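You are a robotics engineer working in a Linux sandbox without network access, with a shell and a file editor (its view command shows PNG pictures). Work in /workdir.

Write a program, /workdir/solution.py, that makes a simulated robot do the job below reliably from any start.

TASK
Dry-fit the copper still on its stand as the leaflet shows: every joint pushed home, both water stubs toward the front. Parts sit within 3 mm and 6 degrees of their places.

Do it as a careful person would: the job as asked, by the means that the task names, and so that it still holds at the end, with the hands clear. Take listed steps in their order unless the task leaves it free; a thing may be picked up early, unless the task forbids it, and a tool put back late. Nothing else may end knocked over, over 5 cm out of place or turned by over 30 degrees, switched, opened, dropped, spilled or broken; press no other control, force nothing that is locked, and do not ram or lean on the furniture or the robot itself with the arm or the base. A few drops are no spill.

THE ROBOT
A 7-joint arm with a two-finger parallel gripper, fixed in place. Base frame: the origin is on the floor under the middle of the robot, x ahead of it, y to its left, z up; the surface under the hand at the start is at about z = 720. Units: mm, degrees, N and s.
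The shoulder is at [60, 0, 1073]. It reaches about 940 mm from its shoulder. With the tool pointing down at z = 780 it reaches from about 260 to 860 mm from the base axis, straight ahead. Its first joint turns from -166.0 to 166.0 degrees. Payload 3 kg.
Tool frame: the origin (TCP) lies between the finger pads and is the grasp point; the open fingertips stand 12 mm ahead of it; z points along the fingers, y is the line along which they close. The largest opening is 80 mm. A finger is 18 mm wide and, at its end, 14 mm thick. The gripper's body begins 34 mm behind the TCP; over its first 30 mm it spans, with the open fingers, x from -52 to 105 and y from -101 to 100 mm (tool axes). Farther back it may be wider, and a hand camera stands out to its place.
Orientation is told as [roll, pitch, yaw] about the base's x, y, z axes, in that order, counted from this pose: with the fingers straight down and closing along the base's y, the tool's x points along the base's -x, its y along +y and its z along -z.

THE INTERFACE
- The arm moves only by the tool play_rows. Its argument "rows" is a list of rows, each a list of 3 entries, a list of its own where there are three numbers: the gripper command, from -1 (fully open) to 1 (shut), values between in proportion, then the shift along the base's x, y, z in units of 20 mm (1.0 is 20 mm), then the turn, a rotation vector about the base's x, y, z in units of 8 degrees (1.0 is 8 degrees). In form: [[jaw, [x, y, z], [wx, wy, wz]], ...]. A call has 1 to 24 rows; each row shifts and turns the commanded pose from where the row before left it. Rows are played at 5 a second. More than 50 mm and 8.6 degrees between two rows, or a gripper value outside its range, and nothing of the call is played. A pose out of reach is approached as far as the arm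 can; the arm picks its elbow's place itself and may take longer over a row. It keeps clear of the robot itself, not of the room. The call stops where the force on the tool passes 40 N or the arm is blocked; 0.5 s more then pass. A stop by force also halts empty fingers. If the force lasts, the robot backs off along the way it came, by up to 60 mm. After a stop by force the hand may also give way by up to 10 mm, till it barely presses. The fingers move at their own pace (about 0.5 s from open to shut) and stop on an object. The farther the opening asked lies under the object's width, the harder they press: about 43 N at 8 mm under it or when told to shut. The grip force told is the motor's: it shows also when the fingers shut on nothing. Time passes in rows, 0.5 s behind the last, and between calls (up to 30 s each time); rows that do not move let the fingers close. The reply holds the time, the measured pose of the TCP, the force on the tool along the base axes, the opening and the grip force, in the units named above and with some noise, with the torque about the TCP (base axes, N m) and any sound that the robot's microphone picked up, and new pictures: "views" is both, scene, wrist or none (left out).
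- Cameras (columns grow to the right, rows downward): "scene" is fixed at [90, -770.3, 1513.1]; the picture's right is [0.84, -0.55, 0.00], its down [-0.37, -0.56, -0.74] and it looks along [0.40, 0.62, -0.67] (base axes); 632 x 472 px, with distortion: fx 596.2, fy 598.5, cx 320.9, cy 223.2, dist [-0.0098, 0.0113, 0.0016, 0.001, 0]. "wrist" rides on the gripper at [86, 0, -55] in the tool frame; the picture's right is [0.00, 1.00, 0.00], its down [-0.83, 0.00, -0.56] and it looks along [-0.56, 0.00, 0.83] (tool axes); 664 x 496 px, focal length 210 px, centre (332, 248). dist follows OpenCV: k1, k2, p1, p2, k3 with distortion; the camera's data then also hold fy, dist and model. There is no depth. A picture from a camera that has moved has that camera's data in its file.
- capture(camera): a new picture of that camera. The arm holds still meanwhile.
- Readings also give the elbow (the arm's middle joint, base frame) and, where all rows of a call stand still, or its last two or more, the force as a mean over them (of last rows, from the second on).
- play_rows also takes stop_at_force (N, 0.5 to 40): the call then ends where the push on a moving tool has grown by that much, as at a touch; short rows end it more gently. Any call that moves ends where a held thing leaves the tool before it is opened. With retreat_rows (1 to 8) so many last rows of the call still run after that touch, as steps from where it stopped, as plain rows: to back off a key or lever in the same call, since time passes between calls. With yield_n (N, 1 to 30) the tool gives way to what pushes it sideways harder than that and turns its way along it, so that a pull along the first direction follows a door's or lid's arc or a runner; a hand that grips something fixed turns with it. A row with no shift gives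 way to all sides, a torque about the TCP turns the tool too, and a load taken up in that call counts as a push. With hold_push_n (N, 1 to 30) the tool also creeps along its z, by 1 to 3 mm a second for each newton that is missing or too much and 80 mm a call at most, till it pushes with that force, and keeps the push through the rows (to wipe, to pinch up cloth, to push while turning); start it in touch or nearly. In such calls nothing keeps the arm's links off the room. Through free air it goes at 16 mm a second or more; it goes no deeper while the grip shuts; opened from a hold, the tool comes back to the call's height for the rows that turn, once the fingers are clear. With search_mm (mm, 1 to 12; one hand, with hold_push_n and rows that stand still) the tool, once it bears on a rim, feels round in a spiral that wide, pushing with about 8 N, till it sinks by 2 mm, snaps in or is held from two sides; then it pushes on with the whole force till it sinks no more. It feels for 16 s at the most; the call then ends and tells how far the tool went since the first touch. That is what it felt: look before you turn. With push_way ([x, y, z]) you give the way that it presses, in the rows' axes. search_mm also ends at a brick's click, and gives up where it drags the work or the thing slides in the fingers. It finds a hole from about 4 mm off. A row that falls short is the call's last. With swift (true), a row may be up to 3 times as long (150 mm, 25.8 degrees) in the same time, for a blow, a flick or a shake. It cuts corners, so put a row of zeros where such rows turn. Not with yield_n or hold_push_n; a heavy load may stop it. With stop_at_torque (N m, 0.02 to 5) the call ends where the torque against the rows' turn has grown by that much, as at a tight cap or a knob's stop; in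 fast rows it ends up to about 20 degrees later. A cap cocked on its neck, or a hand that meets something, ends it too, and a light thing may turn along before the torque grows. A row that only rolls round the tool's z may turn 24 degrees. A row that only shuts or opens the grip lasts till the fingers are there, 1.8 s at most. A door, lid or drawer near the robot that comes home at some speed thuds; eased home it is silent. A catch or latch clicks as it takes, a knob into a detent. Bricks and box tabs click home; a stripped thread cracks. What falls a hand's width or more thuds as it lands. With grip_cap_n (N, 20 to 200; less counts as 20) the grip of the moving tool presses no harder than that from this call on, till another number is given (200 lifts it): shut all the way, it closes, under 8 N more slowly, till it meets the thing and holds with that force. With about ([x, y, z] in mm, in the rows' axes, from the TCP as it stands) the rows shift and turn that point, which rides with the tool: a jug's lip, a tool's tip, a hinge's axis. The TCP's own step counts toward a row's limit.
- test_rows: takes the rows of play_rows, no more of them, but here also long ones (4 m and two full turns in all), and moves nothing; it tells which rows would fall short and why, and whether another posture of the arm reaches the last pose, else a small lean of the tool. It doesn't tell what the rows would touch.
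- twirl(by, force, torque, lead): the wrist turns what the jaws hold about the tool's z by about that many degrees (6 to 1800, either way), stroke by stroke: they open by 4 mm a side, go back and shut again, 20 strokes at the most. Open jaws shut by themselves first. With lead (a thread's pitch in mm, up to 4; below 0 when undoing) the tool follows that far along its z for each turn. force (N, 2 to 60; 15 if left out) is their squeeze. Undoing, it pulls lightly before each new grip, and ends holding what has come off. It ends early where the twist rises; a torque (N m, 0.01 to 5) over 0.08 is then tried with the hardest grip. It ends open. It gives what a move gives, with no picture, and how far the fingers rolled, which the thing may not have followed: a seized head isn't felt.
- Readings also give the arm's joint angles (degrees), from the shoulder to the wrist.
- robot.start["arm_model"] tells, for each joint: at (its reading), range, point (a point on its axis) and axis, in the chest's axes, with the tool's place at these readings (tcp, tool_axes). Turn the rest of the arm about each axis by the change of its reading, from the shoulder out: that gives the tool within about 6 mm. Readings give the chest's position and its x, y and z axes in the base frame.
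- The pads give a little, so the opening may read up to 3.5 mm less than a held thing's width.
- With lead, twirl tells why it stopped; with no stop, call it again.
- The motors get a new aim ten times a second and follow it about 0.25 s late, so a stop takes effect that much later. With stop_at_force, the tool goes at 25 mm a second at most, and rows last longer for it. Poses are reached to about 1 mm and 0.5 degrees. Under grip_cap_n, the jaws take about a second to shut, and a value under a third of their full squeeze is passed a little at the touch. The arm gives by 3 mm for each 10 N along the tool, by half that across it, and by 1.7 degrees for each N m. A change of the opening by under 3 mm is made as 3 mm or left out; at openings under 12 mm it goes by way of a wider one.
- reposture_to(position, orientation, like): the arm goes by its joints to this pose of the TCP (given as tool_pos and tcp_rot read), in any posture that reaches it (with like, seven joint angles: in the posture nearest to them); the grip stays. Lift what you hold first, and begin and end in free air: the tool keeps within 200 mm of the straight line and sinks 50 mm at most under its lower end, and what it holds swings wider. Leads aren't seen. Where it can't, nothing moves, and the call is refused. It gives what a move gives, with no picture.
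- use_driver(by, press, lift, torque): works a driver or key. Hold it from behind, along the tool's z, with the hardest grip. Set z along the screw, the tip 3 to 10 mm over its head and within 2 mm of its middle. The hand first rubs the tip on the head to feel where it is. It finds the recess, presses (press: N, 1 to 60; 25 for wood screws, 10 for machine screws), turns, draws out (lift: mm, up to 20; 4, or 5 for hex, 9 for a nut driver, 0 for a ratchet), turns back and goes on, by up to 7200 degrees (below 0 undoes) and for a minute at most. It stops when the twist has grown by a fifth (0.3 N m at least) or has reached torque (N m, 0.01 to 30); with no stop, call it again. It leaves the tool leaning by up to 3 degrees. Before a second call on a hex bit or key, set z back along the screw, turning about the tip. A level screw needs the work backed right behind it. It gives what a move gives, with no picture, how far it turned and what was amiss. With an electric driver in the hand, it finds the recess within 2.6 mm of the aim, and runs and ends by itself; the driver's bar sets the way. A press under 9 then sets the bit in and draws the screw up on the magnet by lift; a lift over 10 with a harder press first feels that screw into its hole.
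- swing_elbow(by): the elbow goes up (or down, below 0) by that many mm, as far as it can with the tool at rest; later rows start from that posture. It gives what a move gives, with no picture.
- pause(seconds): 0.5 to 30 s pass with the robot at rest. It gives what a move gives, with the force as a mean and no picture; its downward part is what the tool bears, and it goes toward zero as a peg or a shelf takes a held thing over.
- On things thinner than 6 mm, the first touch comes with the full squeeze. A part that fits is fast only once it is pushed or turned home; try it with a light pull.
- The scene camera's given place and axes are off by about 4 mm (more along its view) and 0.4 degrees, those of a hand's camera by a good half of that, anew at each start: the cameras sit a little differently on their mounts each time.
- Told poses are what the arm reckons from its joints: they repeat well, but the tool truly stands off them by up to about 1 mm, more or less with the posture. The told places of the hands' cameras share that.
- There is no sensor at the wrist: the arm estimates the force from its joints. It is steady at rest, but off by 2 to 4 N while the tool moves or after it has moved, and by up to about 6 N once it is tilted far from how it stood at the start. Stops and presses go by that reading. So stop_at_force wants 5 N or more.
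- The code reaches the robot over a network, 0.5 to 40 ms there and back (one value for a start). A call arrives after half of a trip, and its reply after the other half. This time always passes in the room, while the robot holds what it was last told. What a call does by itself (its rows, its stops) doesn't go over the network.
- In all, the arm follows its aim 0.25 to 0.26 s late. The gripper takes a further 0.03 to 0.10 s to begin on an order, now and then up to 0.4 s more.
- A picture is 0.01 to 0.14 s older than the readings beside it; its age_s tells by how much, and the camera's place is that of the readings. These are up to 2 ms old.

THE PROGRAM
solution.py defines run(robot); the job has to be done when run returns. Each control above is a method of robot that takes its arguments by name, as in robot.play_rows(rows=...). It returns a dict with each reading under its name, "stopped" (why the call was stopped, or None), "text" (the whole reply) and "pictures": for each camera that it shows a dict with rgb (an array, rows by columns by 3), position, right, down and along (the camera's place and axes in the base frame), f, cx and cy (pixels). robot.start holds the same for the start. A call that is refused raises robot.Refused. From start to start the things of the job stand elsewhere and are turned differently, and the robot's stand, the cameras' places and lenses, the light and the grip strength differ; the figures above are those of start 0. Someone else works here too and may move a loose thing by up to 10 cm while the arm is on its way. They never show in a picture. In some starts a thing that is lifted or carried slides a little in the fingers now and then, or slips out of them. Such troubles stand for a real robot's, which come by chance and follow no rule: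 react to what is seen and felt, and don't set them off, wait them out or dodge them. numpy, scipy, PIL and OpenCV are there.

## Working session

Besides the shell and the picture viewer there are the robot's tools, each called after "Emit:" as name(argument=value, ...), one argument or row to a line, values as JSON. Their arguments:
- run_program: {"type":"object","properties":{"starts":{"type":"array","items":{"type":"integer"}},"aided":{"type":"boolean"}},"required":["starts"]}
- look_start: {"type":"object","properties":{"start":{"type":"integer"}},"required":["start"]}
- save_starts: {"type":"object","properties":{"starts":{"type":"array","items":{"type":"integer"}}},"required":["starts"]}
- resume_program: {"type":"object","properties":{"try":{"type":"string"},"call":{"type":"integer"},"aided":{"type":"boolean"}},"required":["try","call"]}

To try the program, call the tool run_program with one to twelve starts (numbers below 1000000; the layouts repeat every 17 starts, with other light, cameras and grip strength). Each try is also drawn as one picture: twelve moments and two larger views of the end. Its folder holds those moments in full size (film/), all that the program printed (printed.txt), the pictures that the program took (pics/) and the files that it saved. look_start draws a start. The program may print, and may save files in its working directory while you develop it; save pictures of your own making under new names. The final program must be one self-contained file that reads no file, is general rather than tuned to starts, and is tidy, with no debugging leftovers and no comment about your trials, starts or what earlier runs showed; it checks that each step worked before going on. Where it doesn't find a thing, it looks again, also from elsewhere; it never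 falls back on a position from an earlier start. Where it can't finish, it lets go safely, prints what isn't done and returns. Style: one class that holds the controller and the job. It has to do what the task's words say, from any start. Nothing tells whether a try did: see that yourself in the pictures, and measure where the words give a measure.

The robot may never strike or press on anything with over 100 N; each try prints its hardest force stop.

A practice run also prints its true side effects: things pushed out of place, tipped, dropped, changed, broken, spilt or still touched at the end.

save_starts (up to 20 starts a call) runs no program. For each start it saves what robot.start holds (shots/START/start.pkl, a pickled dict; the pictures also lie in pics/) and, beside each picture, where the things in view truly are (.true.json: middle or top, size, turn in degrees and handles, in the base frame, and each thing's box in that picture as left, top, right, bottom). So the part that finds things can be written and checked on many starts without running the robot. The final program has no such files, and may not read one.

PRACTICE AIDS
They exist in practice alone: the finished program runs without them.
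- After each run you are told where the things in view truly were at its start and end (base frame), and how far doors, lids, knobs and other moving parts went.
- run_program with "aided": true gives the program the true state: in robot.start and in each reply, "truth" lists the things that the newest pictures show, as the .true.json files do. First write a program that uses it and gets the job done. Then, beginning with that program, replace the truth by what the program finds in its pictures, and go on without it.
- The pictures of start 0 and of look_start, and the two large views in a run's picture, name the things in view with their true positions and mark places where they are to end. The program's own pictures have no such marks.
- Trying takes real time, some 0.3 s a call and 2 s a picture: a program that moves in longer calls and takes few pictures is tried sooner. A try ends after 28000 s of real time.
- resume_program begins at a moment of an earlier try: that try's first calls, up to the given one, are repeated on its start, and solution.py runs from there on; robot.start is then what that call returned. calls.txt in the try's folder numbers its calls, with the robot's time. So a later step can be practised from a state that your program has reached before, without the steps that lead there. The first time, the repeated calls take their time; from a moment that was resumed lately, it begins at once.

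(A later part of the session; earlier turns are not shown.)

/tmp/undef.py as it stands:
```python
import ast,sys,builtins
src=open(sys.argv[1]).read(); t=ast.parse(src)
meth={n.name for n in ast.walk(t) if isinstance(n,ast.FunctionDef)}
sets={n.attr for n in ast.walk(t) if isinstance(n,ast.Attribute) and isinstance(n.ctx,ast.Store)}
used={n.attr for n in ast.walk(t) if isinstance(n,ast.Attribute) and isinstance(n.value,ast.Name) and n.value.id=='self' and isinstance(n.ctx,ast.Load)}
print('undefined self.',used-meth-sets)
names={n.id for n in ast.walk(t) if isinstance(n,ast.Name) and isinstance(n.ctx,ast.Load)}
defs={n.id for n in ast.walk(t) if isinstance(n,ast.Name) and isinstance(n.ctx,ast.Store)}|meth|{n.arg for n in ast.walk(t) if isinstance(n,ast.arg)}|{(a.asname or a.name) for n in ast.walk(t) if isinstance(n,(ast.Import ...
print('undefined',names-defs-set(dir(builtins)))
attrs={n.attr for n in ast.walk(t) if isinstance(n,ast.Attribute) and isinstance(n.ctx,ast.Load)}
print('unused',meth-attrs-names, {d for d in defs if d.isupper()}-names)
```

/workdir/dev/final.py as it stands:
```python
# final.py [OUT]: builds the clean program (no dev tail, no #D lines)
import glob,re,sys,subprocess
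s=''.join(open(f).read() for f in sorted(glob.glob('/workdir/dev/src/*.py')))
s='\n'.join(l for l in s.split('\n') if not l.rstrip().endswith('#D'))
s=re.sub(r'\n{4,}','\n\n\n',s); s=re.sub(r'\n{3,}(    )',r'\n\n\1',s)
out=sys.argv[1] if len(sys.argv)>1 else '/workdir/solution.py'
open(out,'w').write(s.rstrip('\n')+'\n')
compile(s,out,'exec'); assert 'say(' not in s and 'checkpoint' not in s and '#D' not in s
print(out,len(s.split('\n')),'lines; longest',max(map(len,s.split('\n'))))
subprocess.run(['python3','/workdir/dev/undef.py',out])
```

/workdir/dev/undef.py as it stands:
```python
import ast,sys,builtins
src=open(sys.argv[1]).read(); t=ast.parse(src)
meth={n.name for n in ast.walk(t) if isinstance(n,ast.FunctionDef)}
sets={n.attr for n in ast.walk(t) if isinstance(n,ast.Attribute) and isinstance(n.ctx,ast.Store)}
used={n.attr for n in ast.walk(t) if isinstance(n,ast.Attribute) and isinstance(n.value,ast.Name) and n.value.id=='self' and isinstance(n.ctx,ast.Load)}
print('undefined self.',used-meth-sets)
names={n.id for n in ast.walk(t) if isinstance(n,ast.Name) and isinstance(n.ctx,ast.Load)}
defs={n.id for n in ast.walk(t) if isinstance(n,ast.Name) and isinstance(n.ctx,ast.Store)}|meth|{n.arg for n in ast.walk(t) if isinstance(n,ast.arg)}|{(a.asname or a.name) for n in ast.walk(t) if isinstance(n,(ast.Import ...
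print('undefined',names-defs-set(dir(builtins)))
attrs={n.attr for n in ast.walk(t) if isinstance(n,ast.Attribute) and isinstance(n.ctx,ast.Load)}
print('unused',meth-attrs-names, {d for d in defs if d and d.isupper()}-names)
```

```bash
cd /workdir; python3 dev/final.py; rm -rf dev/src_040; cp -r dev/src dev/src_040; cp solution.py dev/final_040.py; diff dev/final_029.py solution.py
```

```text
undefined self. set()
undefined set()
unused {'run', '__init__'} set()
/workdir/solution.py 2099 lines; longest 120
184c184,185
<     "swan neck": [(shift((57, 0, 27.1)), 18), (shift((75, 0, 6)) @ turn(Z, 90), 18.2)],
---
>     "swan neck": [(shift((57, 0, 27.1)), 18), (shift((75, 0, 6)) @ turn(Z, 90), 18.2),
>                   (shift((69, 0, 18)) @ LYING, 36)],
243,244c244,245
< SURVEY, CHECK, ATTEMPTS = -1, len(STEPS), 14
< SWAN_ENDS = np.array([-75 * X, 75 * X])
---
> SURVEY, CHECK, ATTEMPTS = -1, len(STEPS), 30
> SWAN_ENDS, SWAN_TUBE = np.array([-75 * X, 75 * X]), 27.1 * Z
499c500
<         """Legs that lead from the present posture to the goal, well clear of everything."""
---
>         """Legs that lead from the present posture to the goal, well clear of everything, or None."""
524c525
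<         raise Setback("no clear way for the arm")
---
>         return None
604a606,616
>     def edge_away(self):
>         """Moves the hand a little way out of a spot that is too tight for a route to start from."""
>         def room(pose):
>             free = self.is_free([pose], 7, cloud)
>             return min(12, self.all_gap(self.solve(self.joints, pose)[0][0], cloud)) if free else -np.inf
> 
>         cloud = self.obstacles()
>         if self.all_gap(self.joints, cloud) < 4:
>             best = max((shift(step) @ self.aim for step in product((0, -15, 15), (0, -15, 15), (0, 15))), key=room)
>             self.glide(best, pace=8)
> 
608c620,625
<         if not any(all(self.trace(leg, cloud) for leg in self.route(goal, cloud)) for _ in range(5)):
---
>         for _ in range(5):
>             if (legs := self.route(goal, cloud)) is None:
>                 raise Setback("no clear way for the arm")
>             if all(self.trace(leg, cloud) for leg in legs):
>                 break
>         else:
1143c1160
<             rolls = [turn(X, degrees, about=27.1 * Z) for degrees in (-36, -24, -12, 12, 24, 36)]
---
>             rolls = [turn(X, degrees, about=SWAN_TUBE) for degrees in (-36, -24, -12, 12, 24, 36)]
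1508a1526,1537
>     def follow_roll(self, views, suspected):
>         """Takes over how far the held swan neck has rolled about its tube; a slight roll counts only if suspected."""
>         part, tube = self.held, self.held.look.pose @ shift(SWAN_TUBE)
>         kept = self.fit_in_hand(part.look.pose, views, (0.4, 0.2, 0.4, 0.01, 0.1, 0.1), frame=tube)
>         starts = [kept.pose @ turn(X, side * degrees, SWAN_TUBE)
>                   for side, degrees in product((-1, 1), (1, 6, 14, 24, 36, 50, 65, 80, 95))]
>         best = max((self.fit_in_hand(start, views, (0.2, 0.1, 0.2, 5, 0.05, 0.05), frame=tube) for start in starts),
>                    key=lambda fit: fit.count)
>         roll = difference(np.eye(4), inv(kept.pose) @ best.pose)[1][0]
>         if best.count > (1.04 if suspected else 1.12) * kept.count and abs(roll) > (2 if suspected else 5):
>             part.in_hand, part.look = part.in_hand @ turn(X, roll, SWAN_TUBE), best
> 
1563a1593
>         self.edge_away()
1614c1644
<                     if np.isfinite(way.cost):
---
>                     if np.isfinite(way.cost) and self.route(way.joints, cloud) is not None:
1631c1661
<     def line_up(self, index, spin):
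---
>     def line_up(self, index, spin, attempt):
1637a1668,1669
>         if index == SWAN_NECK:
>             self.follow_roll(views, suspected=attempt > 0)
1727,1730c1759
<         """Sets one end of the swan neck on the pipe, which can rock."""
<         lean = (self.top(seat.bases[1]) - apply(seat.pose, SWAN_ENDS[1])) * (1, 1, 0)
<         caught = self.enter(self.dipped(seat, tool), Z, seat.gates[0], HOPS[:(7, 19, 37)[attempt]], lean)
<         return None if caught is None else tool
---
>         """Sets one end of the swan neck on the pipe, draws the pipe upright and lowers the other end over the riser.
1732,1733c1761,1765
<     def finish_bridging(self, seat, tool):
<         """Draws the pipe upright, lowers the other end over the riser and presses both on."""
---
>         A swan neck that misses a rim rolls away in the fingers, so it counts as on only if it bears a push.
>         """
>         lean = (self.top(seat.bases[1]) - apply(seat.pose, SWAN_ENDS[1])) * (1, 1, 0)
>         if self.enter(self.dipped(seat, tool), Z, seat.gates[0], HOPS[:(7, 7, 19, 19)[attempt]], lean) is None:
>             return None
1735c1767
<         for hop in HOPS[:7]:
---
>         for hop in HOPS[:7 if attempt else 1]:
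1740c1772,1775
<             if off[0][2] < 1 and abs(off[1] @ seat.pose[:3, 1]) < 0.7:
---
>             if off[0][2] < 1.4 and abs(off[1] @ seat.pose[:3, 1]) < 0.7:
>                 self.probe(shift(-8 * Z) @ trial, force=10, pace=1)
>                 if self.height(trial, Z) > -4:
>                     return trial
1742c1777,1778
<         self.push_home(trial, Z)
---
>         self.probe(shift((seat.gates[0] + 3) * Z) @ trial, force=15, pace=2)
>         return None
1749c1785
<             return self.start_bridging, self.finish_bridging, 3
---
>             return self.start_bridging, self.finish_lowering, 4
1759c1795
<             seat, tool = self.line_up(index, plan.spin)
---
>             seat, tool = self.line_up(index, plan.spin, attempt)
```

Emit:
run_program(
  starts=[216,217,218,219,220,221,222,223,224,225,226,227],
)

```text
start 216: the program ran to its end; ended at 1244 s after 825 calls; force stops 0; side effects: none; picture: runs/040_start216/film.png
truly, at the start (base frame, mm): riveted copper boiler middle [572.0, 501.0, 771.0], turned -84.0 degrees; vapour cone middle [350.0, 446.0, 759.0], turned 14.0 degrees; still collar middle [565.0, 270.0, 745.0], turned -90.0 degrees; still cap middle [470.0, 270.0, 745.0], turned -90.0 degrees; column tube middle [594.0, -128.0, 772.0], turned 169.0 degrees; column reducer middle [336.0, 258.0, 766.0], turned 116.0 degrees; copper stub middle [453.0, -293.0, 755.0], turned -173.0 degrees; long condenser pipe middle [575.0, -240.0, 869.0], turned -90.0 degrees; jacket tee middle [490.0, -162.0, 761.0], turned -90.0 degrees; water jacket middle [575.0, -315.0, 792.0], turned -90.0 degrees; jacket tee middle [335.0, -171.0, 761.0], turned 63.0 degrees; copper stub middle [400.0, -185.0, 748.0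], turned -90.0 degrees; copper stub middle [400.0, -255.0, 748.0], turned -90.0 degrees; swan neck middle [310.0, 28.0, 744.0], turned 98.0 degrees; still stand middle [500.0, 55.0, 772.0], turned -90.0 degrees; still kit board middle [465.0, 55.0, 751.0], turned -90.0 degrees
truly, at the end (base frame, mm): riveted copper boiler middle [500.0, 111.0, 784.0], turned -90.0 degrees; vapour cone middle [500.0, 110.0, 848.0], turned 44.0 degrees; still collar middle [500.0, 110.0, 878.0], turned 75.0 degrees; still cap middle [500.0, 110.0, 893.0], turned 151.0 degrees; column tube middle [500.0, 110.0, 932.0], turned -26.0 degrees; column reducer middle [501.0, 110.0, 978.0], turned -168.0 degrees; copper stub middle [501.0, 110.0, 1023.0], turned 8.0 degrees; long condenser pipe middle [500.0, -40.0, 909.0], turned 133.0 degrees; jacket tee middle [493.0, -40.0, 841.0], turned 180.0 degrees; water jacket middle [500.0, -40.0, 911.0], turned -106.0 degrees; jacket tee middle [493.0, -40.0, 981.0], turned 180.0 degrees; copper stub middle [462.0, -40.0, 838.0], turned 99.0 degrees; copper stub middle [462.0, -39.0, 979.0], turned -81.0 degrees; swan neck middle [500.0, 36.0, 1050.0], turned -90.0 degrees
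The still is dry-fitted.

start 217: the program ran to its end; ended at 1002 s after 654 calls; force stops 0; side effects: none; picture: runs/040_start217/film.png
truly, at the start (base frame, mm): riveted copper boiler middle [202.0, 839.0, 774.0], turned 41.0 degrees; vapour cone middle [20.0, 662.0, 757.0], turned 147.0 degrees; still collar middle [315.0, 696.0, 745.0], turned -45.0 degrees; still cap middle [247.0, 629.0, 745.0], turned -45.0 degrees; column tube middle [671.0, 501.0, 740.0], turned 137.0 degrees; column reducer middle [153.0, 595.0, 766.0], turned -128.0 degrees; copper stub middle [652.0, 201.0, 755.0], turned -68.0 degrees; long condenser pipe middle [682.0, 343.0, 869.0], turned -45.0 degrees; jacket tee middle [567.0, 338.0, 761.0], turned -45.0 degrees; water jacket middle [735.0, 290.0, 792.0], turned -45.0 degrees; jacket tee middle [489.0, 192.0, 761.0], turned -141.0 degrees; copper stub middle [520.0, 258.0, 748.0], turned -45.0 degrees; copper stub middle [569.0, 209.0, 748.0], turned -45.0 degrees; swan neck middle [298.0, 440.0, 749.0], turned -67.0 degrees; still stand middle [421.0, 499.0, 772.0], turned -45.0 degrees; still kit board middle [396.0, 474.0, 751.0], turned -45.0 degrees
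truly, at the end (base frame, mm): riveted copper boiler middle [382.0, 537.0, 784.0], turned -45.0 degrees; vapour cone middle [382.0, 538.0, 848.0], turned -139.0 degrees; still collar middle [382.0, 538.0, 878.0], turned 29.0 degrees; still cap middle [382.0, 537.0, 893.0], turned 103.0 degrees; column tube middle [382.0, 538.0, 932.0], turned -156.0 degrees; column reducer middle [382.0, 538.0, 978.0], turned -99.0 degrees; copper stub middle [382.0, 538.0, 1023.0], turned -70.0 degrees; long condenser pipe middle [488.0, 431.0, 909.0], turned -105.0 degrees; jacket tee middle [483.0, 427.0, 841.0], turned -135.0 degrees; water jacket middle [488.0, 431.0, 911.0], turned 15.0 degrees; jacket tee middle [483.0, 426.0, 981.0], turned -135.0 degrees; copper stub middle [461.0, 405.0, 839.0], turned 142.0 degrees; copper stub middle [461.0, 404.0, 979.0], turned -35.0 degrees; swan neck middle [436.0, 485.0, 1050.0], turned -45.0 degrees
The still is dry-fitted.

start 218: the program ran to its end; ended at 1139 s after 746 calls; force stops 0; side effects: none; picture: runs/040_start218/film.png
truly, at the start (base frame, mm): riveted copper boiler middle [293.0, 726.0, 774.0], turned 142.0 degrees; vapour cone middle [141.0, 613.0, 760.0], turned -173.0 degrees; still collar middle [421.0, 590.0, 745.0], turned -45.0 degrees; still cap middle [354.0, 523.0, 745.0], turned -45.0 degrees; column tube middle [717.0, 462.0, 742.0], turned 142.0 degrees; column reducer middle [310.0, 587.0, 766.0], turned 157.0 degrees; copper stub middle [766.0, 100.0, 755.0], turned -31.0 degrees; long condenser pipe middle [788.0, 237.0, 869.0], turned -45.0 degrees; jacket tee middle [673.0, 232.0, 761.0], turned -45.0 degrees; water jacket middle [841.0, 184.0, 792.0], turned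 -45.0 degrees; jacket tee middle [771.0, 309.0, 761.0], turned 94.0 degrees; copper stub middle [626.0, 152.0, 748.0], turned -45.0 degrees; copper stub middle [675.0, 103.0, 748.0], turned -45.0 degrees; swan neck middle [487.0, 165.0, 744.0], turned 155.0 degrees; still stand middle [527.0, 392.0, 772.0], turned -45.0 degrees; still kit board middle [502.0, 368.0, 751.0], turned -45.0 degrees
truly, at the end (base frame, mm): riveted copper boiler middle [488.0, 432.0, 784.0], turned -46.0 degrees; vapour cone middle [488.0, 432.0, 848.0], turned -36.0 degrees; still collar middle [488.0, 431.0, 878.0], turned -166.0 degrees; still cap middle [488.0, 432.0, 893.0], turned 29.0 degrees; column tube middle [488.0, 432.0, 932.0], turned 131.0 degrees; column reducer middle [488.0, 432.0, 978.0], turned -100.0 degrees; copper stub middle [488.0, 432.0, 1023.0], turned 13.0 degrees; long condenser pipe middle [594.0, 325.0, 909.0], turned 106.0 degrees; jacket tee middle [589.0, 321.0, 841.0], turned -135.0 degrees; water jacket middle [594.0, 326.0, 911.0], turned 15.0 degrees; jacket tee middle [590.0, 321.0, 981.0], turned -135.0 degrees; copper stub middle [567.0, 299.0, 839.0], turned -42.0 degrees; copper stub middle [568.0, 299.0, 980.0], turned 134.0 degrees; swan neck middle [541.0, 378.0, 1050.0], turned 135.0 degrees
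The still is dry-fitted.

start 219: the program ran to its end; ended at 1103 s after 713 calls; force stops 0; side effects: none; picture: runs/040_start219/film.png
truly, at the start (base frame, mm): riveted copper boiler middle [286.0, 658.0, 774.0], turned -18.0 degrees; vapour cone middle [75.0, 555.0, 756.0], turned -100.0 degrees; still collar middle [385.0, 555.0, 745.0], turned -45.0 degrees; still cap middle [318.0, 488.0, 745.0], turned -45.0 degrees; column tube middle [380.0, 279.0, 772.0], turned 141.0 degrees; column reducer middle [184.0, 441.0, 766.0], turned -69.0 degrees; copper stub middle [728.0, 100.0, 755.0], turned -55.0 degrees; long condenser pipe middle [753.0, 202.0, 869.0], turned -45.0 degrees; jacket tee middle [638.0, 197.0, 761.0], turned -45.0 degrees; water jacket middle [806.0, 148.0, 792.0], turned -45.0 degrees; jacket tee middle [864.0, 64.0, 732.0], turned 43.0 degrees; copper stub middle [590.0, 117.0, 748.0], turned -45.0 degrees; copper stub middle [640.0, 67.0, 748.0], turned -45.0 degrees; swan neck middle [471.0, 180.0, 749.0], turned 162.0 degrees; still kit board middle [467.0, 332.0, 751.0], turned -45.0 degrees; still stand middle [491.0, 357.0, 772.0], turned -45.0 degrees
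truly, at the end (base frame, mm): riveted copper boiler middle [452.0, 396.0, 784.0], turned -45.0 degrees; vapour cone middle [453.0, 396.0, 848.0], turned -55.0 degrees; still collar middle [453.0, 396.0, 878.0], turned 0.0 degrees; still cap middle [453.0, 396.0, 893.0], turned 134.0 degrees; column tube middle [453.0, 396.0, 932.0], turned -115.0 degrees; column reducer middle [453.0, 396.0, 978.0], turned -86.0 degrees; copper stub middle [453.0, 396.0, 1023.0], turned 47.0 degrees; long condenser pipe middle [559.0, 290.0, 909.0], turned -105.0 degrees; jacket tee middle [554.0, 285.0, 841.0], turned -135.0 degrees; water jacket middle [559.0, 290.0, 911.0], turned 30.0 degrees; jacket tee middle [554.0, 285.0, 981.0], turned -135.0 degrees; copper stub middle [532.0, 263.0, 839.0], turned -43.0 degrees; copper stub middle [532.0, 263.0, 979.0], turned -36.0 degrees; swan neck middle [506.0, 343.0, 1050.0], turned -45.0 degrees
The still is dry-fitted.

start 220: the program ran to its end; ended at 2096 s after 1606 calls; force stops 0; side effects: still stub on the floor; picture: runs/040_start220/film.png
truly, at the start (base frame, mm): riveted copper boiler middle [120.0, 683.0, 774.0], turned -45.0 degrees; vapour cone middle [-12.0, 609.0, 758.0], turned -52.0 degrees; still collar middle [279.0, 590.0, 745.0], turned -45.0 degrees; still cap middle [212.0, 523.0, 745.0], turned -45.0 degrees; column tube middle [380.0, 170.0, 772.0], turned 60.0 degrees; column reducer middle [148.0, 460.0, 766.0], turned -45.0 degrees; copper stub middle [628.0, 106.0, 755.0], turned 102.0 degrees; long condenser pipe middle [647.0, 237.0, 869.0], turned -45.0 degrees; jacket tee middle [532.0, 232.0, 761.0], turned -45.0 degrees; water jacket middle [700.0, 184.0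, 792.0], turned -45.0 degrees; jacket tee middle [568.0, 47.0, 761.0], turned -123.0 degrees; copper stub middle [484.0, 152.0, 748.0], turned -45.0 degrees; copper stub middle [534.0, 103.0, 748.0], turned -45.0 degrees; swan neck middle [238.0, 361.0, 749.0], turned -62.0 degrees; still stand middle [385.0, 392.0, 772.0], turned -45.0 degrees; still kit board middle [361.0, 368.0, 751.0], turned -45.0 degrees
truly, at the end (base frame, mm): riveted copper boiler middle [347.0, 432.0, 784.0], turned -45.0 degrees; vapour cone middle [347.0, 431.0, 848.0], turned -122.0 degrees; still collar middle [347.0, 431.0, 878.0], turned 79.0 degrees; still cap middle [347.0, 431.0, 893.0], turned -14.0 degrees; column tube middle [347.0, 431.0, 932.0], turned -119.0 degrees; column reducer middle [347.0, 431.0, 978.0], turned -119.0 degrees; copper stub middle [347.0, 432.0, 1023.0], turned 29.0 degrees; long condenser pipe middle [453.0, 325.0, 909.0], turned -60.0 degrees; jacket tee middle [448.0, 321.0, 841.0], turned -135.0 degrees; water jacket middle [453.0, 325.0, 911.0], turned -30.0 degrees; jacket tee middle [448.0, 321.0, 981.0], turned -135.0 degrees; copper stub middle [426.0, 298.0, 839.0], turned -42.0 degrees; swan neck middle [238.0, 361.0, 749.0], turned -62.0 degrees
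Not done: upper water stub, swan neck

start 221: the program ran to its end; ended at 1015 s after 921 calls; force stops 0; side effects: none; picture: runs/040_start221/film.png
truly, at the start (base frame, mm): riveted copper boiler middle [579.0, 306.0, 774.0], turned 149.0 degrees; vapour cone middle [339.0, 268.0, 761.0], turned 165.0 degrees; still collar middle [565.0, 120.0, 745.0], turned -90.0 degrees; still cap middle [470.0, 120.0, 745.0], turned -90.0 degrees; column tube middle [344.0, -240.0, 772.0], turned -65.0 degrees; column reducer middle [380.0, 120.0, 766.0], turned -90.0 degrees; copper stub middle [491.0, -435.0, 755.0], turned -170.0 degrees; long condenser pipe middle [575.0, -390.0, 869.0], turned -90.0 degrees; jacket tee middle [490.0, -312.0, 761.0], turned -90.0 degrees; water jacket middle [575.0, -465.0, 792.0], turned -90.0 degrees; jacket tee middle [589.0, -544.0, 749.0], turned -28.0 degrees; copper stub middle [400.0, -335.0, 748.0], turned -90.0 degrees; copper stub middle [400.0, -405.0, 748.0], turned -90.0 degrees; swan neck middle [359.0, -20.0, 749.0], turned 75.0 degrees; still stand middle [500.0, -95.0, 772.0], turned -90.0 degrees; still kit board middle [465.0, -95.0, 751.0], turned -90.0 degrees
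truly, at the end (base frame, mm): riveted copper boiler middle [500.0, -41.0, 784.0], turned -91.0 degrees; vapour cone middle [501.0, -41.0, 848.0], turned 150.0 degrees; still collar middle [501.0, -41.0, 878.0], turned 119.0 degrees; still cap middle [500.0, -40.0, 893.0], turned -61.0 degrees; column tube middle [501.0, -40.0, 932.0], turned -81.0 degrees; column reducer middle [501.0, -40.0, 978.0], turned -136.0 degrees; copper stub middle [501.0, -40.0, 1023.0], turned -33.0 degrees; long condenser pipe middle [500.0, -190.0, 909.0], turned -150.0 degrees; jacket tee middle [493.0, -190.0, 841.0], turned -180.0 degrees; water jacket middle [500.0, -190.0, 911.0], turned -120.0 degrees; jacket tee middle [493.0, -190.0, 981.0], turned -180.0 degrees; copper stub middle [462.0, -190.0, 838.0], turned -87.0 degrees; copper stub middle [462.0, -190.0, 980.0], turned -81.0 degrees; swan neck middle [501.0, -115.0, 1050.0], turned -90.0 degrees
The still is dry-fitted.

start 222: the program ran to its end; ended at 1193 s after 795 calls; force stops 0; side effects: none; picture: runs/040_start222/film.png
truly, at the start (base frame, mm): riveted copper boiler middle [209.0, 760.0, 774.0], turned 1.0 degrees; vapour cone middle [83.0, 623.0, 761.0], turned -80.0 degrees; still collar middle [315.0, 626.0, 745.0], turned -45.0 degrees; still cap middle [247.0, 559.0, 745.0], turned -45.0 degrees; column tube middle [428.0, 183.0, 772.0], turned -81.0 degrees; column reducer middle [184.0, 495.0, 766.0], turned -45.0 degrees; copper stub middle [679.0, 163.0, 755.0], turned -45.0 degrees; long condenser pipe middle [682.0, 272.0, 869.0], turned -45.0 degrees; jacket tee middle [567.0, 267.0, 761.0], turned -45.0 degrees; water jacket middle [735.0, 219.0, 792.0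], turned -45.0 degrees; jacket tee middle [621.0, 81.0, 761.0], turned -112.0 degrees; copper stub middle [520.0, 187.0, 748.0], turned -45.0 degrees; copper stub middle [569.0, 138.0, 748.0], turned -45.0 degrees; swan neck middle [255.0, 366.0, 749.0], turned 132.0 degrees; still stand middle [421.0, 428.0, 772.0], turned -45.0 degrees; still kit board middle [396.0, 403.0, 751.0], turned -45.0 degrees
truly, at the end (base frame, mm): riveted copper boiler middle [382.0, 466.0, 784.0], turned -45.0 degrees; vapour cone middle [383.0, 466.0, 848.0], turned 113.0 degrees; still collar middle [383.0, 466.0, 878.0], turned 17.0 degrees; still cap middle [383.0, 467.0, 893.0], turned 20.0 degrees; column tube middle [383.0, 467.0, 932.0], turned 113.0 degrees; column reducer middle [383.0, 467.0, 978.0], turned 162.0 degrees; copper stub middle [383.0, 467.0, 1023.0], turned 104.0 degrees; long condenser pipe middle [488.0, 361.0, 909.0], turned -90.0 degrees; jacket tee middle [483.0, 356.0, 841.0], turned -135.0 degrees; water jacket middle [488.0, 361.0, 911.0], turned 15.0 degrees; jacket tee middle [483.0, 356.0, 981.0], turned -135.0 degrees; copper stub middle [461.0, 334.0, 838.0], turned -42.0 degrees; copper stub middle [461.0, 334.0, 979.0], turned -37.0 degrees; swan neck middle [435.0, 414.0, 1050.0], turned 134.0 degrees
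The still is dry-fitted.

start 223: the program ran to its end; ended at 1039 s after 694 calls; force stops 0; side effects: none; picture: runs/040_start223/film.png
truly, at the start (base frame, mm): riveted copper boiler middle [244.0, 739.0, 774.0], turned -45.0 degrees; vapour cone middle [120.0, 654.0, 761.0], turned 126.0 degrees; still collar middle [350.0, 661.0, 745.0], turned -45.0 degrees; still cap middle [283.0, 594.0, 745.0], turned -45.0 degrees; column tube middle [474.0, 272.0, 772.0], turned -144.0 degrees; column reducer middle [219.0, 530.0, 766.0], turned -45.0 degrees; copper stub middle [653.0, 165.0, 755.0], turned 157.0 degrees; long condenser pipe middle [718.0, 308.0, 869.0], turned -45.0 degrees; jacket tee middle [602.0, 303.0, 761.0], turned -45.0 degrees; water jacket middle [771.0, 255.0, 792.0], turned -45.0 degrees; jacket tee middle [760.0, 133.0, 749.0], turned -166.0 degrees; copper stub middle [555.0, 223.0, 748.0], turned -45.0 degrees; copper stub middle [605.0, 173.0, 748.0], turned -45.0 degrees; swan neck middle [329.0, 385.0, 749.0], turned 134.0 degrees
truly, at the end (base frame, mm): riveted copper boiler middle [418.0, 502.0, 784.0], turned -45.0 degrees; vapour cone middle [418.0, 502.0, 848.0], turned 170.0 degrees; still collar middle [417.0, 502.0, 878.0], turned 90.0 degrees; still cap middle [417.0, 502.0, 893.0], turned 164.0 degrees; column tube middle [417.0, 502.0, 932.0], turned -130.0 degrees; column reducer middle [417.0, 502.0, 978.0], turned 89.0 degrees; copper stub middle [417.0, 502.0, 1023.0], turned -114.0 degrees; long condenser pipe middle [523.0, 396.0, 909.0], turned 151.0 degrees; jacket tee middle [518.0, 391.0, 841.0], turned -135.0 degrees; water jacket middle [523.0, 396.0, 911.0], turned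 30.0 degrees; jacket tee middle [518.0, 392.0, 981.0], turned -135.0 degrees; copper stub middle [496.0, 369.0, 839.0], turned -42.0 degrees; copper stub middle [496.0, 370.0, 980.0], turned -36.0 degrees; swan neck middle [470.0, 449.0, 1050.0], turned -45.0 degrees
The still is dry-fitted.

start 224: the program ran to its end; ended at 984 s after 635 calls; force stops 0; side effects: none; picture: runs/040_start224/film.png
truly, at the start (base frame, mm): riveted copper boiler middle [545.0, 453.0, 771.0], turned -119.0 degrees; vapour cone middle [335.0, 380.0, 759.0], turned 51.0 degrees; still collar middle [565.0, 220.0, 745.0], turned -90.0 degrees; still cap middle [470.0, 220.0, 745.0], turned -90.0 degrees; column tube middle [429.0, -175.0, 772.0], turned -94.0 degrees; column reducer middle [380.0, 220.0, 766.0], turned -90.0 degrees; copper stub middle [465.0, -356.0, 755.0], turned -35.0 degrees; long condenser pipe middle [575.0, -290.0, 869.0], turned -90.0 degrees; jacket tee middle [490.0, -212.0, 761.0], turned -90.0 degrees; water jacket middle [575.0, -365.0, 792.0], turned -90.0 degrees; jacket tee middle [656.0, -239.0, 749.0], turned 12.0 degrees; copper stub middle [400.0, -235.0, 748.0], turned -90.0 degrees; copper stub middle [400.0, -305.0, 748.0], turned -90.0 degrees; swan neck middle [315.0, -102.0, 744.0], turned 103.0 degrees; still stand middle [500.0, 5.0, 772.0], turned -90.0 degrees; still kit board middle [465.0, 5.0, 751.0], turned -90.0 degrees
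truly, at the end (base frame, mm): riveted copper boiler middle [500.0, 61.0, 784.0], turned -89.0 degrees; vapour cone middle [500.0, 61.0, 848.0], turned -112.0 degrees; still collar middle [500.0, 60.0, 878.0], turned 1.0 degrees; still cap middle [501.0, 60.0, 893.0], turned 91.0 degrees; column tube middle [501.0, 60.0, 932.0], turned -78.0 degrees; column reducer middle [501.0, 60.0, 978.0], turned -148.0 degrees; copper stub middle [501.0, 60.0, 1023.0], turned -80.0 degrees; long condenser pipe middle [500.0, -90.0, 909.0], turned -90.0 degrees; jacket tee middle [493.0, -90.0, 841.0], turned 180.0 degrees; water jacket middle [500.0, -90.0, 911.0], turned -60.0 degrees; jacket tee middle [493.0, -90.0, 981.0], turned 180.0 degrees; copper stub middle [462.0, -90.0, 838.0], turned -88.0 degrees; copper stub middle [462.0, -90.0, 979.0], turned -82.0 degrees; swan neck middle [501.0, -15.0, 1050.0], turned -90.0 degrees
The still is dry-fitted.

start 225: the program ran to its end; ended at 1368 s after 891 calls; force stops 0; side effects: none; picture: runs/040_start225/film.png
truly, at the start (base frame, mm): riveted copper boiler middle [118.0, 750.0, 774.0], turned -148.0 degrees; vapour cone middle [-6.0, 622.0, 758.0], turned 14.0 degrees; still collar middle [279.0, 661.0, 745.0], turned -45.0 degrees; still cap middle [212.0, 594.0, 745.0], turned -45.0 degrees; column tube middle [642.0, 451.0, 740.0], turned 133.0 degrees; column reducer middle [148.0, 530.0, 766.0], turned -45.0 degrees; copper stub middle [616.0, 142.0, 755.0], turned -116.0 degrees; long condenser pipe middle [647.0, 308.0, 869.0], turned -45.0 degrees; jacket tee middle [532.0, 303.0, 761.0], turned -45.0 degrees; water jacket middle [700.0, 255.0, 792.0], turned -45.0 degrees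; jacket tee middle [591.0, 214.0, 761.0], turned 23.0 degrees; copper stub middle [484.0, 223.0, 748.0], turned -45.0 degrees; copper stub middle [534.0, 173.0, 748.0], turned -45.0 degrees; swan neck middle [313.0, 291.0, 749.0], turned -29.0 degrees; still stand middle [385.0, 463.0, 772.0], turned -45.0 degrees; still kit board middle [361.0, 438.0, 751.0], turned -45.0 degrees
truly, at the end (base frame, mm): riveted copper boiler middle [347.0, 502.0, 784.0], turned -45.0 degrees; vapour cone middle [347.0, 502.0, 848.0], turned 43.0 degrees; still collar middle [347.0, 502.0, 878.0], turned 30.0 degrees; still cap middle [347.0, 503.0, 893.0], turned 30.0 degrees; column tube middle [347.0, 503.0, 932.0], turned -140.0 degrees; column reducer middle [347.0, 503.0, 978.0], turned -105.0 degrees; copper stub middle [347.0, 503.0, 1023.0], turned 153.0 degrees; long condenser pipe middle [453.0, 396.0, 909.0], turned -105.0 degrees; jacket tee middle [448.0, 391.0, 841.0], turned -135.0 degrees; water jacket middle [453.0, 396.0, 911.0], turned 0.0 degrees; jacket tee middle [448.0, 391.0, 981.0], turned -135.0 degrees; copper stub middle [426.0, 369.0, 839.0], turned -42.0 degrees; copper stub middle [426.0, 369.0, 979.0], turned -36.0 degrees; swan neck middle [400.0, 450.0, 1050.0], turned 135.0 degrees
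The still is dry-fitted.

start 226: the program ran to its end; ended at 2771 s after 1756 calls; force stops 0; side effects: none; picture: runs/040_start226/film.png
truly, at the start (base frame, mm): riveted copper boiler middle [282.0, 740.0, 774.0], turned -46.0 degrees; vapour cone middle [120.0, 662.0, 760.0], turned 49.0 degrees; still collar middle [385.0, 626.0, 745.0], turned -45.0 degrees; still cap middle [318.0, 559.0, 745.0], turned -45.0 degrees; column tube middle [693.0, 325.0, 772.0], turned -45.0 degrees; column reducer middle [211.0, 491.0, 766.0], turned 157.0 degrees; copper stub middle [701.0, 151.0, 755.0], turned 154.0 degrees; long condenser pipe middle [753.0, 272.0, 869.0], turned -45.0 degrees; jacket tee middle [638.0, 267.0, 761.0], turned -45.0 degrees; water jacket middle [806.0, 219.0, 792.0], turned -45.0 degrees; jacket tee middle [749.0, 126.0, 761.0], turned 121.0 degrees; copper stub middle [590.0, 187.0, 748.0], turned -45.0 degrees; copper stub middle [640.0, 138.0, 748.0], turned -45.0 degrees; swan neck middle [352.0, 293.0, 744.0], turned -10.0 degrees; still kit board middle [467.0, 403.0, 751.0], turned -45.0 degrees; still stand middle [491.0, 428.0, 772.0], turned -45.0 degrees
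truly, at the end (base frame, mm): riveted copper boiler middle [453.0, 472.0, 784.0], turned -42.0 degrees; vapour cone middle [453.0, 471.0, 848.0], turned 83.0 degrees; still collar middle [453.0, 471.0, 878.0], turned -42.0 degrees; still cap middle [453.0, 471.0, 893.0], turned -7.0 degrees; column tube middle [452.0, 471.0, 932.0], turned 17.0 degrees; column reducer middle [452.0, 471.0, 978.0], turned -111.0 degrees; copper stub middle [453.0, 471.0, 1023.0], turned -143.0 degrees; long condenser pipe middle [563.0, 370.0, 909.0], turned 168.0 degrees; jacket tee middle [559.0, 366.0, 840.0], turned -132.0 degrees; water jacket middle [563.0, 369.0, 911.0], turned -18.0 degrees; jacket tee middle [558.0, 363.0, 981.0], turned -132.0 degrees; copper stub middle [538.0, 342.0, 837.0], turned -38.0 degrees; copper stub middle [473.0, 294.0, 740.0], turned -53.0 degrees; swan neck middle [351.0, 293.0, 744.0], turned -10.0 degrees
Not done: water jacket, upper tee, upper water stub, swan neck

start 227: the program ran to its end; ended at 1068 s after 714 calls; force stops 0; side effects: none; picture: runs/040_start227/film.png
truly, at the start (base frame, mm): riveted copper boiler middle [574.0, 359.0, 774.0], turned -101.0 degrees; vapour cone middle [343.0, 437.0, 756.0], turned 111.0 degrees; still collar middle [565.0, 220.0, 745.0], turned -90.0 degrees; still cap middle [470.0, 220.0, 745.0], turned -90.0 degrees; column tube middle [685.0, -135.0, 741.0], turned -94.0 degrees; column reducer middle [357.0, 280.0, 766.0], turned -36.0 degrees; copper stub middle [459.0, -353.0, 755.0], turned 47.0 degrees; long condenser pipe middle [575.0, -290.0, 869.0], turned -90.0 degrees; jacket tee middle [490.0, -212.0, 761.0], turned -90.0 degrees; water jacket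 middle [575.0, -365.0, 792.0], turned -90.0 degrees; jacket tee middle [660.0, -359.0, 739.0], turned -96.0 degrees; copper stub middle [400.0, -235.0, 748.0], turned -90.0 degrees; copper stub middle [400.0, -305.0, 748.0], turned -90.0 degrees; swan neck middle [333.0, 123.0, 749.0], turned 92.0 degrees; still stand middle [500.0, 5.0, 772.0], turned -90.0 degrees; still kit board middle [465.0, 5.0, 751.0], turned -90.0 degrees
truly, at the end (base frame, mm): riveted copper boiler middle [500.0, 59.0, 784.0], turned -90.0 degrees; vapour cone middle [500.0, 59.0, 848.0], turned 172.0 degrees; still collar middle [500.0, 59.0, 878.0], turned 76.0 degrees; still cap middle [501.0, 59.0, 893.0], turned -104.0 degrees; column tube middle [501.0, 60.0, 932.0], turned -73.0 degrees; column reducer middle [501.0, 60.0, 978.0], turned -35.0 degrees; copper stub middle [501.0, 60.0, 1023.0], turned -148.0 degrees; long condenser pipe middle [500.0, -90.0, 909.0], turned -135.0 degrees; jacket tee middle [493.0, -90.0, 841.0], turned 180.0 degrees; water jacket middle [500.0, -90.0, 911.0], turned -78.0 degrees; jacket tee middle [494.0, -90.0, 981.0], turned 180.0 degrees; copper stub middle [462.0, -90.0, 839.0], turned -87.0 degrees; copper stub middle [462.0, -90.0, 980.0], turned -82.0 degrees; swan neck middle [501.0, -15.0, 1050.0], turned 90.0 degrees
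The still is dry-fitted.
```

View /workdir/runs/040_start220/film.png

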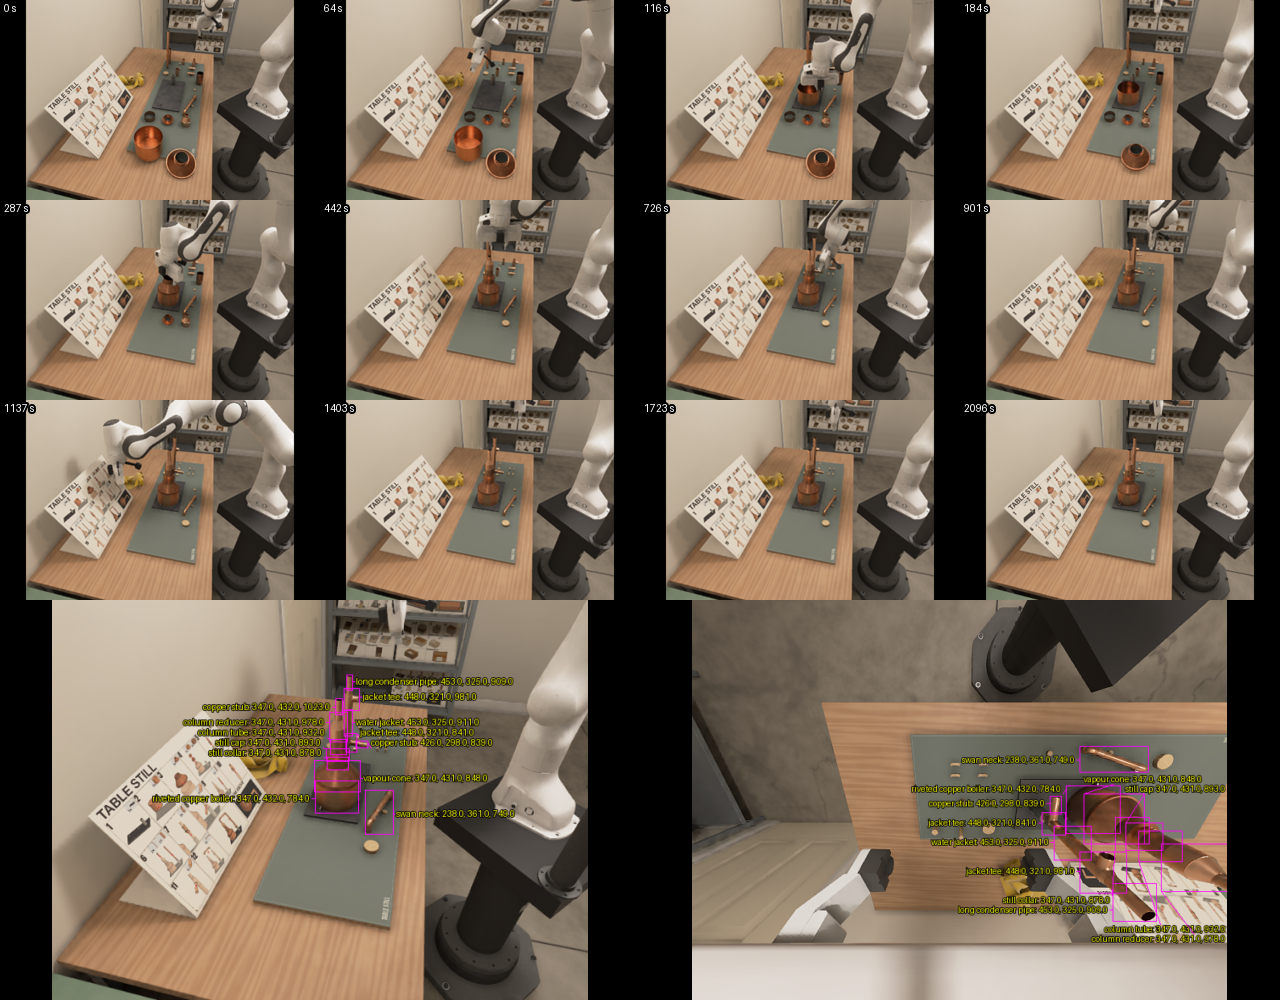

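View /workdir/runs/040_start226/film.png

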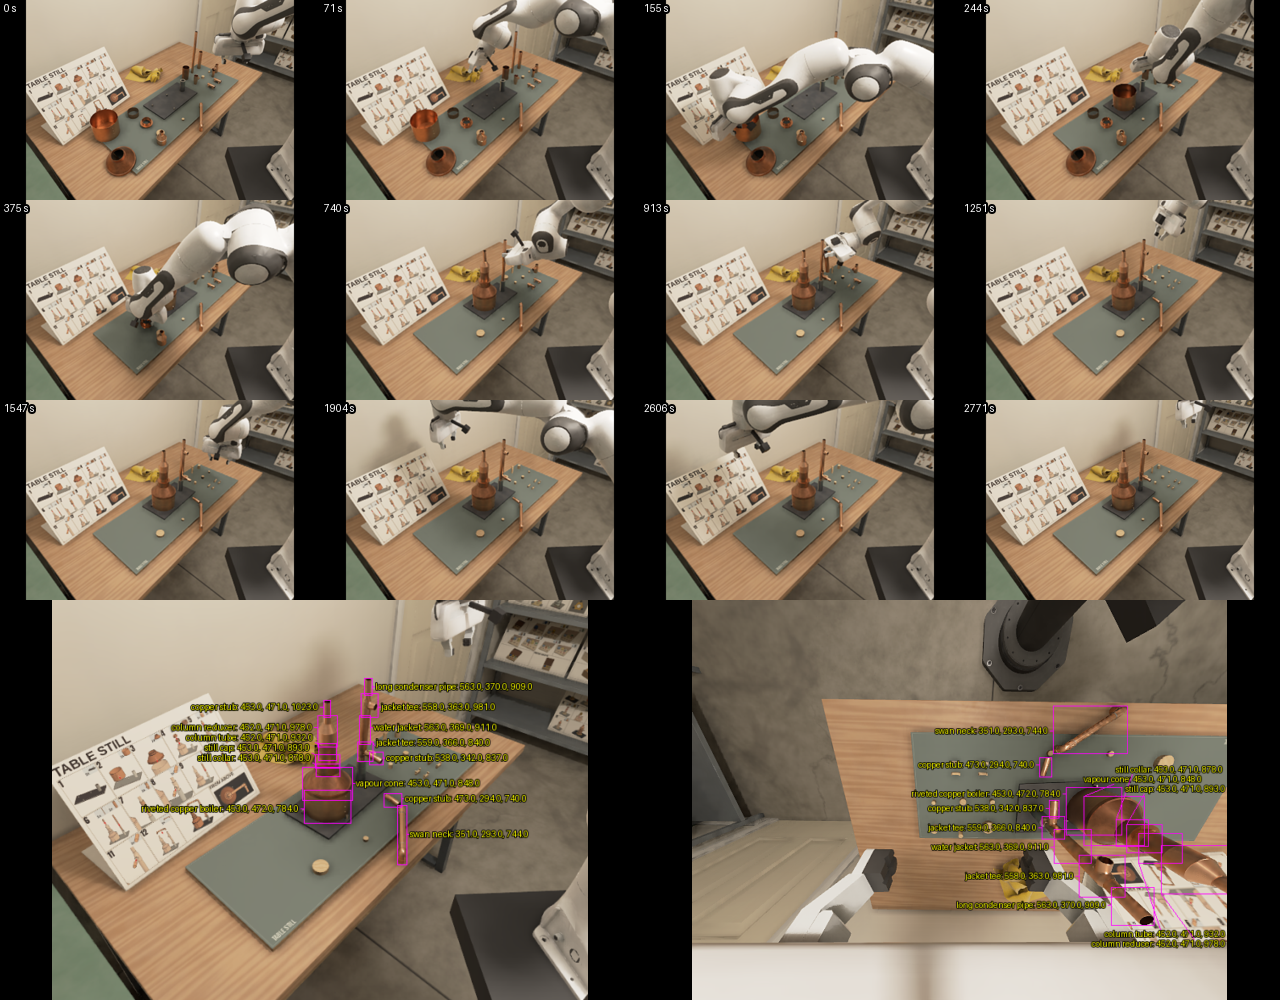

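```bash
cd /workdir; ls runs/040_start226 | head; ls runs/040_start226/pics | wc -l; head -c 1500 runs/040_start226/calls.txt; cat dev/pics.py; cat dev/tr.py
```

```text
calls.txt
film
film.png
pics
printed.txt
solution.py
802
1 1.1 s play_rows
2 6.6 s play_rows
3 8.6 s reposture_to
4 10.0 s play_rows
5 10.0 s capture
6 12.0 s play_rows
7 12.7 s play_rows
8 12.7 s capture
9 14.7 s play_rows
10 15.4 s play_rows
11 15.4 s capture
12 17.4 s play_rows
13 18.1 s play_rows
14 18.1 s capture
15 19.9 s reposture_to
16 20.9 s play_rows
17 21.6 s play_rows
18 21.6 s capture
19 23.2 s play_rows
20 23.9 s play_rows
21 24.0 s capture
22 25.3 s play_rows
23 27.4 s play_rows
24 28.1 s play_rows
25 28.1 s capture
26 30.3 s play_rows
27 31.0 s play_rows
28 31.0 s capture
29 33.7 s play_rows
30 34.4 s play_rows
31 35.1 s play_rows
32 35.1 s capture
33 60.4 s play_rows
34 61.7 s reposture_to
35 62.4 s play_rows
36 62.4 s capture
37 64.1 s reposture_to
38 65.6 s reposture_to
39 67.2 s reposture_to
40 68.2 s play_rows
41 68.9 s play_rows
42 68.9 s capture
43 71.5 s play_rows
44 73.2 s reposture_to
45 74.5 s play_rows
46 75.4 s play_rows
47 76.1 s play_rows
48 76.1 s capture
49 77.7 s play_rows
50 79.5 s play_rows
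51 81.0 s reposture_to
52 82.1 s play_rows
53 82.8 s play_rows
54 82.8 s capture
55 85.1 s play_rows
56 90.5 s play_rows
57 92.6 s play_rows
58 93.9 s play_rows
59 95.4 s play_rows
60 95.4 s capture
61 97.4 s play_rows
62 97.4 s capture
63 98.5 s play_rows
64 100.0 s play_rows
65 100.9 s play_rows
66 102.8 s play_rows
67 103.7 s play_rows
68 104.6 s play_rows
69 104.6 s capture
70 106.3 s play_rows
71 107.3 s play_rows
72 108.8 s play_rows
73 110.3 s play_rows
74 115.9 s play_rows
75 116.6 s play_rows
76 116.6# pics.py RUN FIRST LAST [step]: contact sheet of the pictures that a clean run took (by capture call numbers)
import sys; sys.path.insert(0,'/workdir/dev')
from util import *
def captures(run):
    d=glob.glob(f'/workdir/runs/{run}*')[0]
    calls=[int(l.split()[0]) for l in open(d+'/calls.txt') if 'capture' in l]
    files=sorted(glob.glob(d+'/pics/*.png'),key=lambda f:int(f.split('/')[-1].split('_')[0]))
    files=[f for f in files if not f.split('/')[-1].startswith('000')]
    return list(zip(calls[::-1],files[::-1]))[::-1]
if __name__=='__main__':
    ims=[]
    for c,f in captures(sys.argv[1]):
        if int(sys.argv[2])<=c<=int(sys.argv[3]):
            im=cv2.resize(cv2.imread(f)[:430,:,::-1],None,fx=.5,fy=.5,interpolation=cv2.INTER_AREA).copy(); cv2.putText(im,str(c),(4,16),0,.6,(255,255,0),2); ims.append(im)
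    sheet(ims[::int(sys.argv[4]) if len(sys.argv)>4 else 1],5)
def clean_view(b,f,opening=80):
    j=json.load(open(f[:-4]+'.json')); pic=dict(j,rgb=cv2.imread(f)[...,::-1].copy())
    R=np.c_[j['right'],j['down'],j['along']]@CAMERA_MOUNT[:3,:3].T
    return b.view(pic,dict(tool_pos=np.array(j['position'])-R@CAMERA_MOUNT[:3,3],width=opening))
import sys,pickle,glob,numpy as np
np.set_printoptions(precision=1,suppress=True,linewidth=220)
d=pickle.load(open(glob.glob(f'/workdir/runs/{sys.argv[1]}*')[0]+'/shots.pkl','rb'))
a,b=int(sys.argv[2]),int(sys.argv[3])
for c,name,kw,r in d['trace']:
    if a<=c<=b: print(c,name[:9],{k:(np.round(v,0).tolist() if isinstance(v,list) else v) for k,v in kw.items()},r['t'],np.array(r['joint angles']) if r['joint angles'] else None,r['tool_pos'],r['tcp_rot'],r['contact_force'],r['width'],(r['stopped'] or '')[:30])
```

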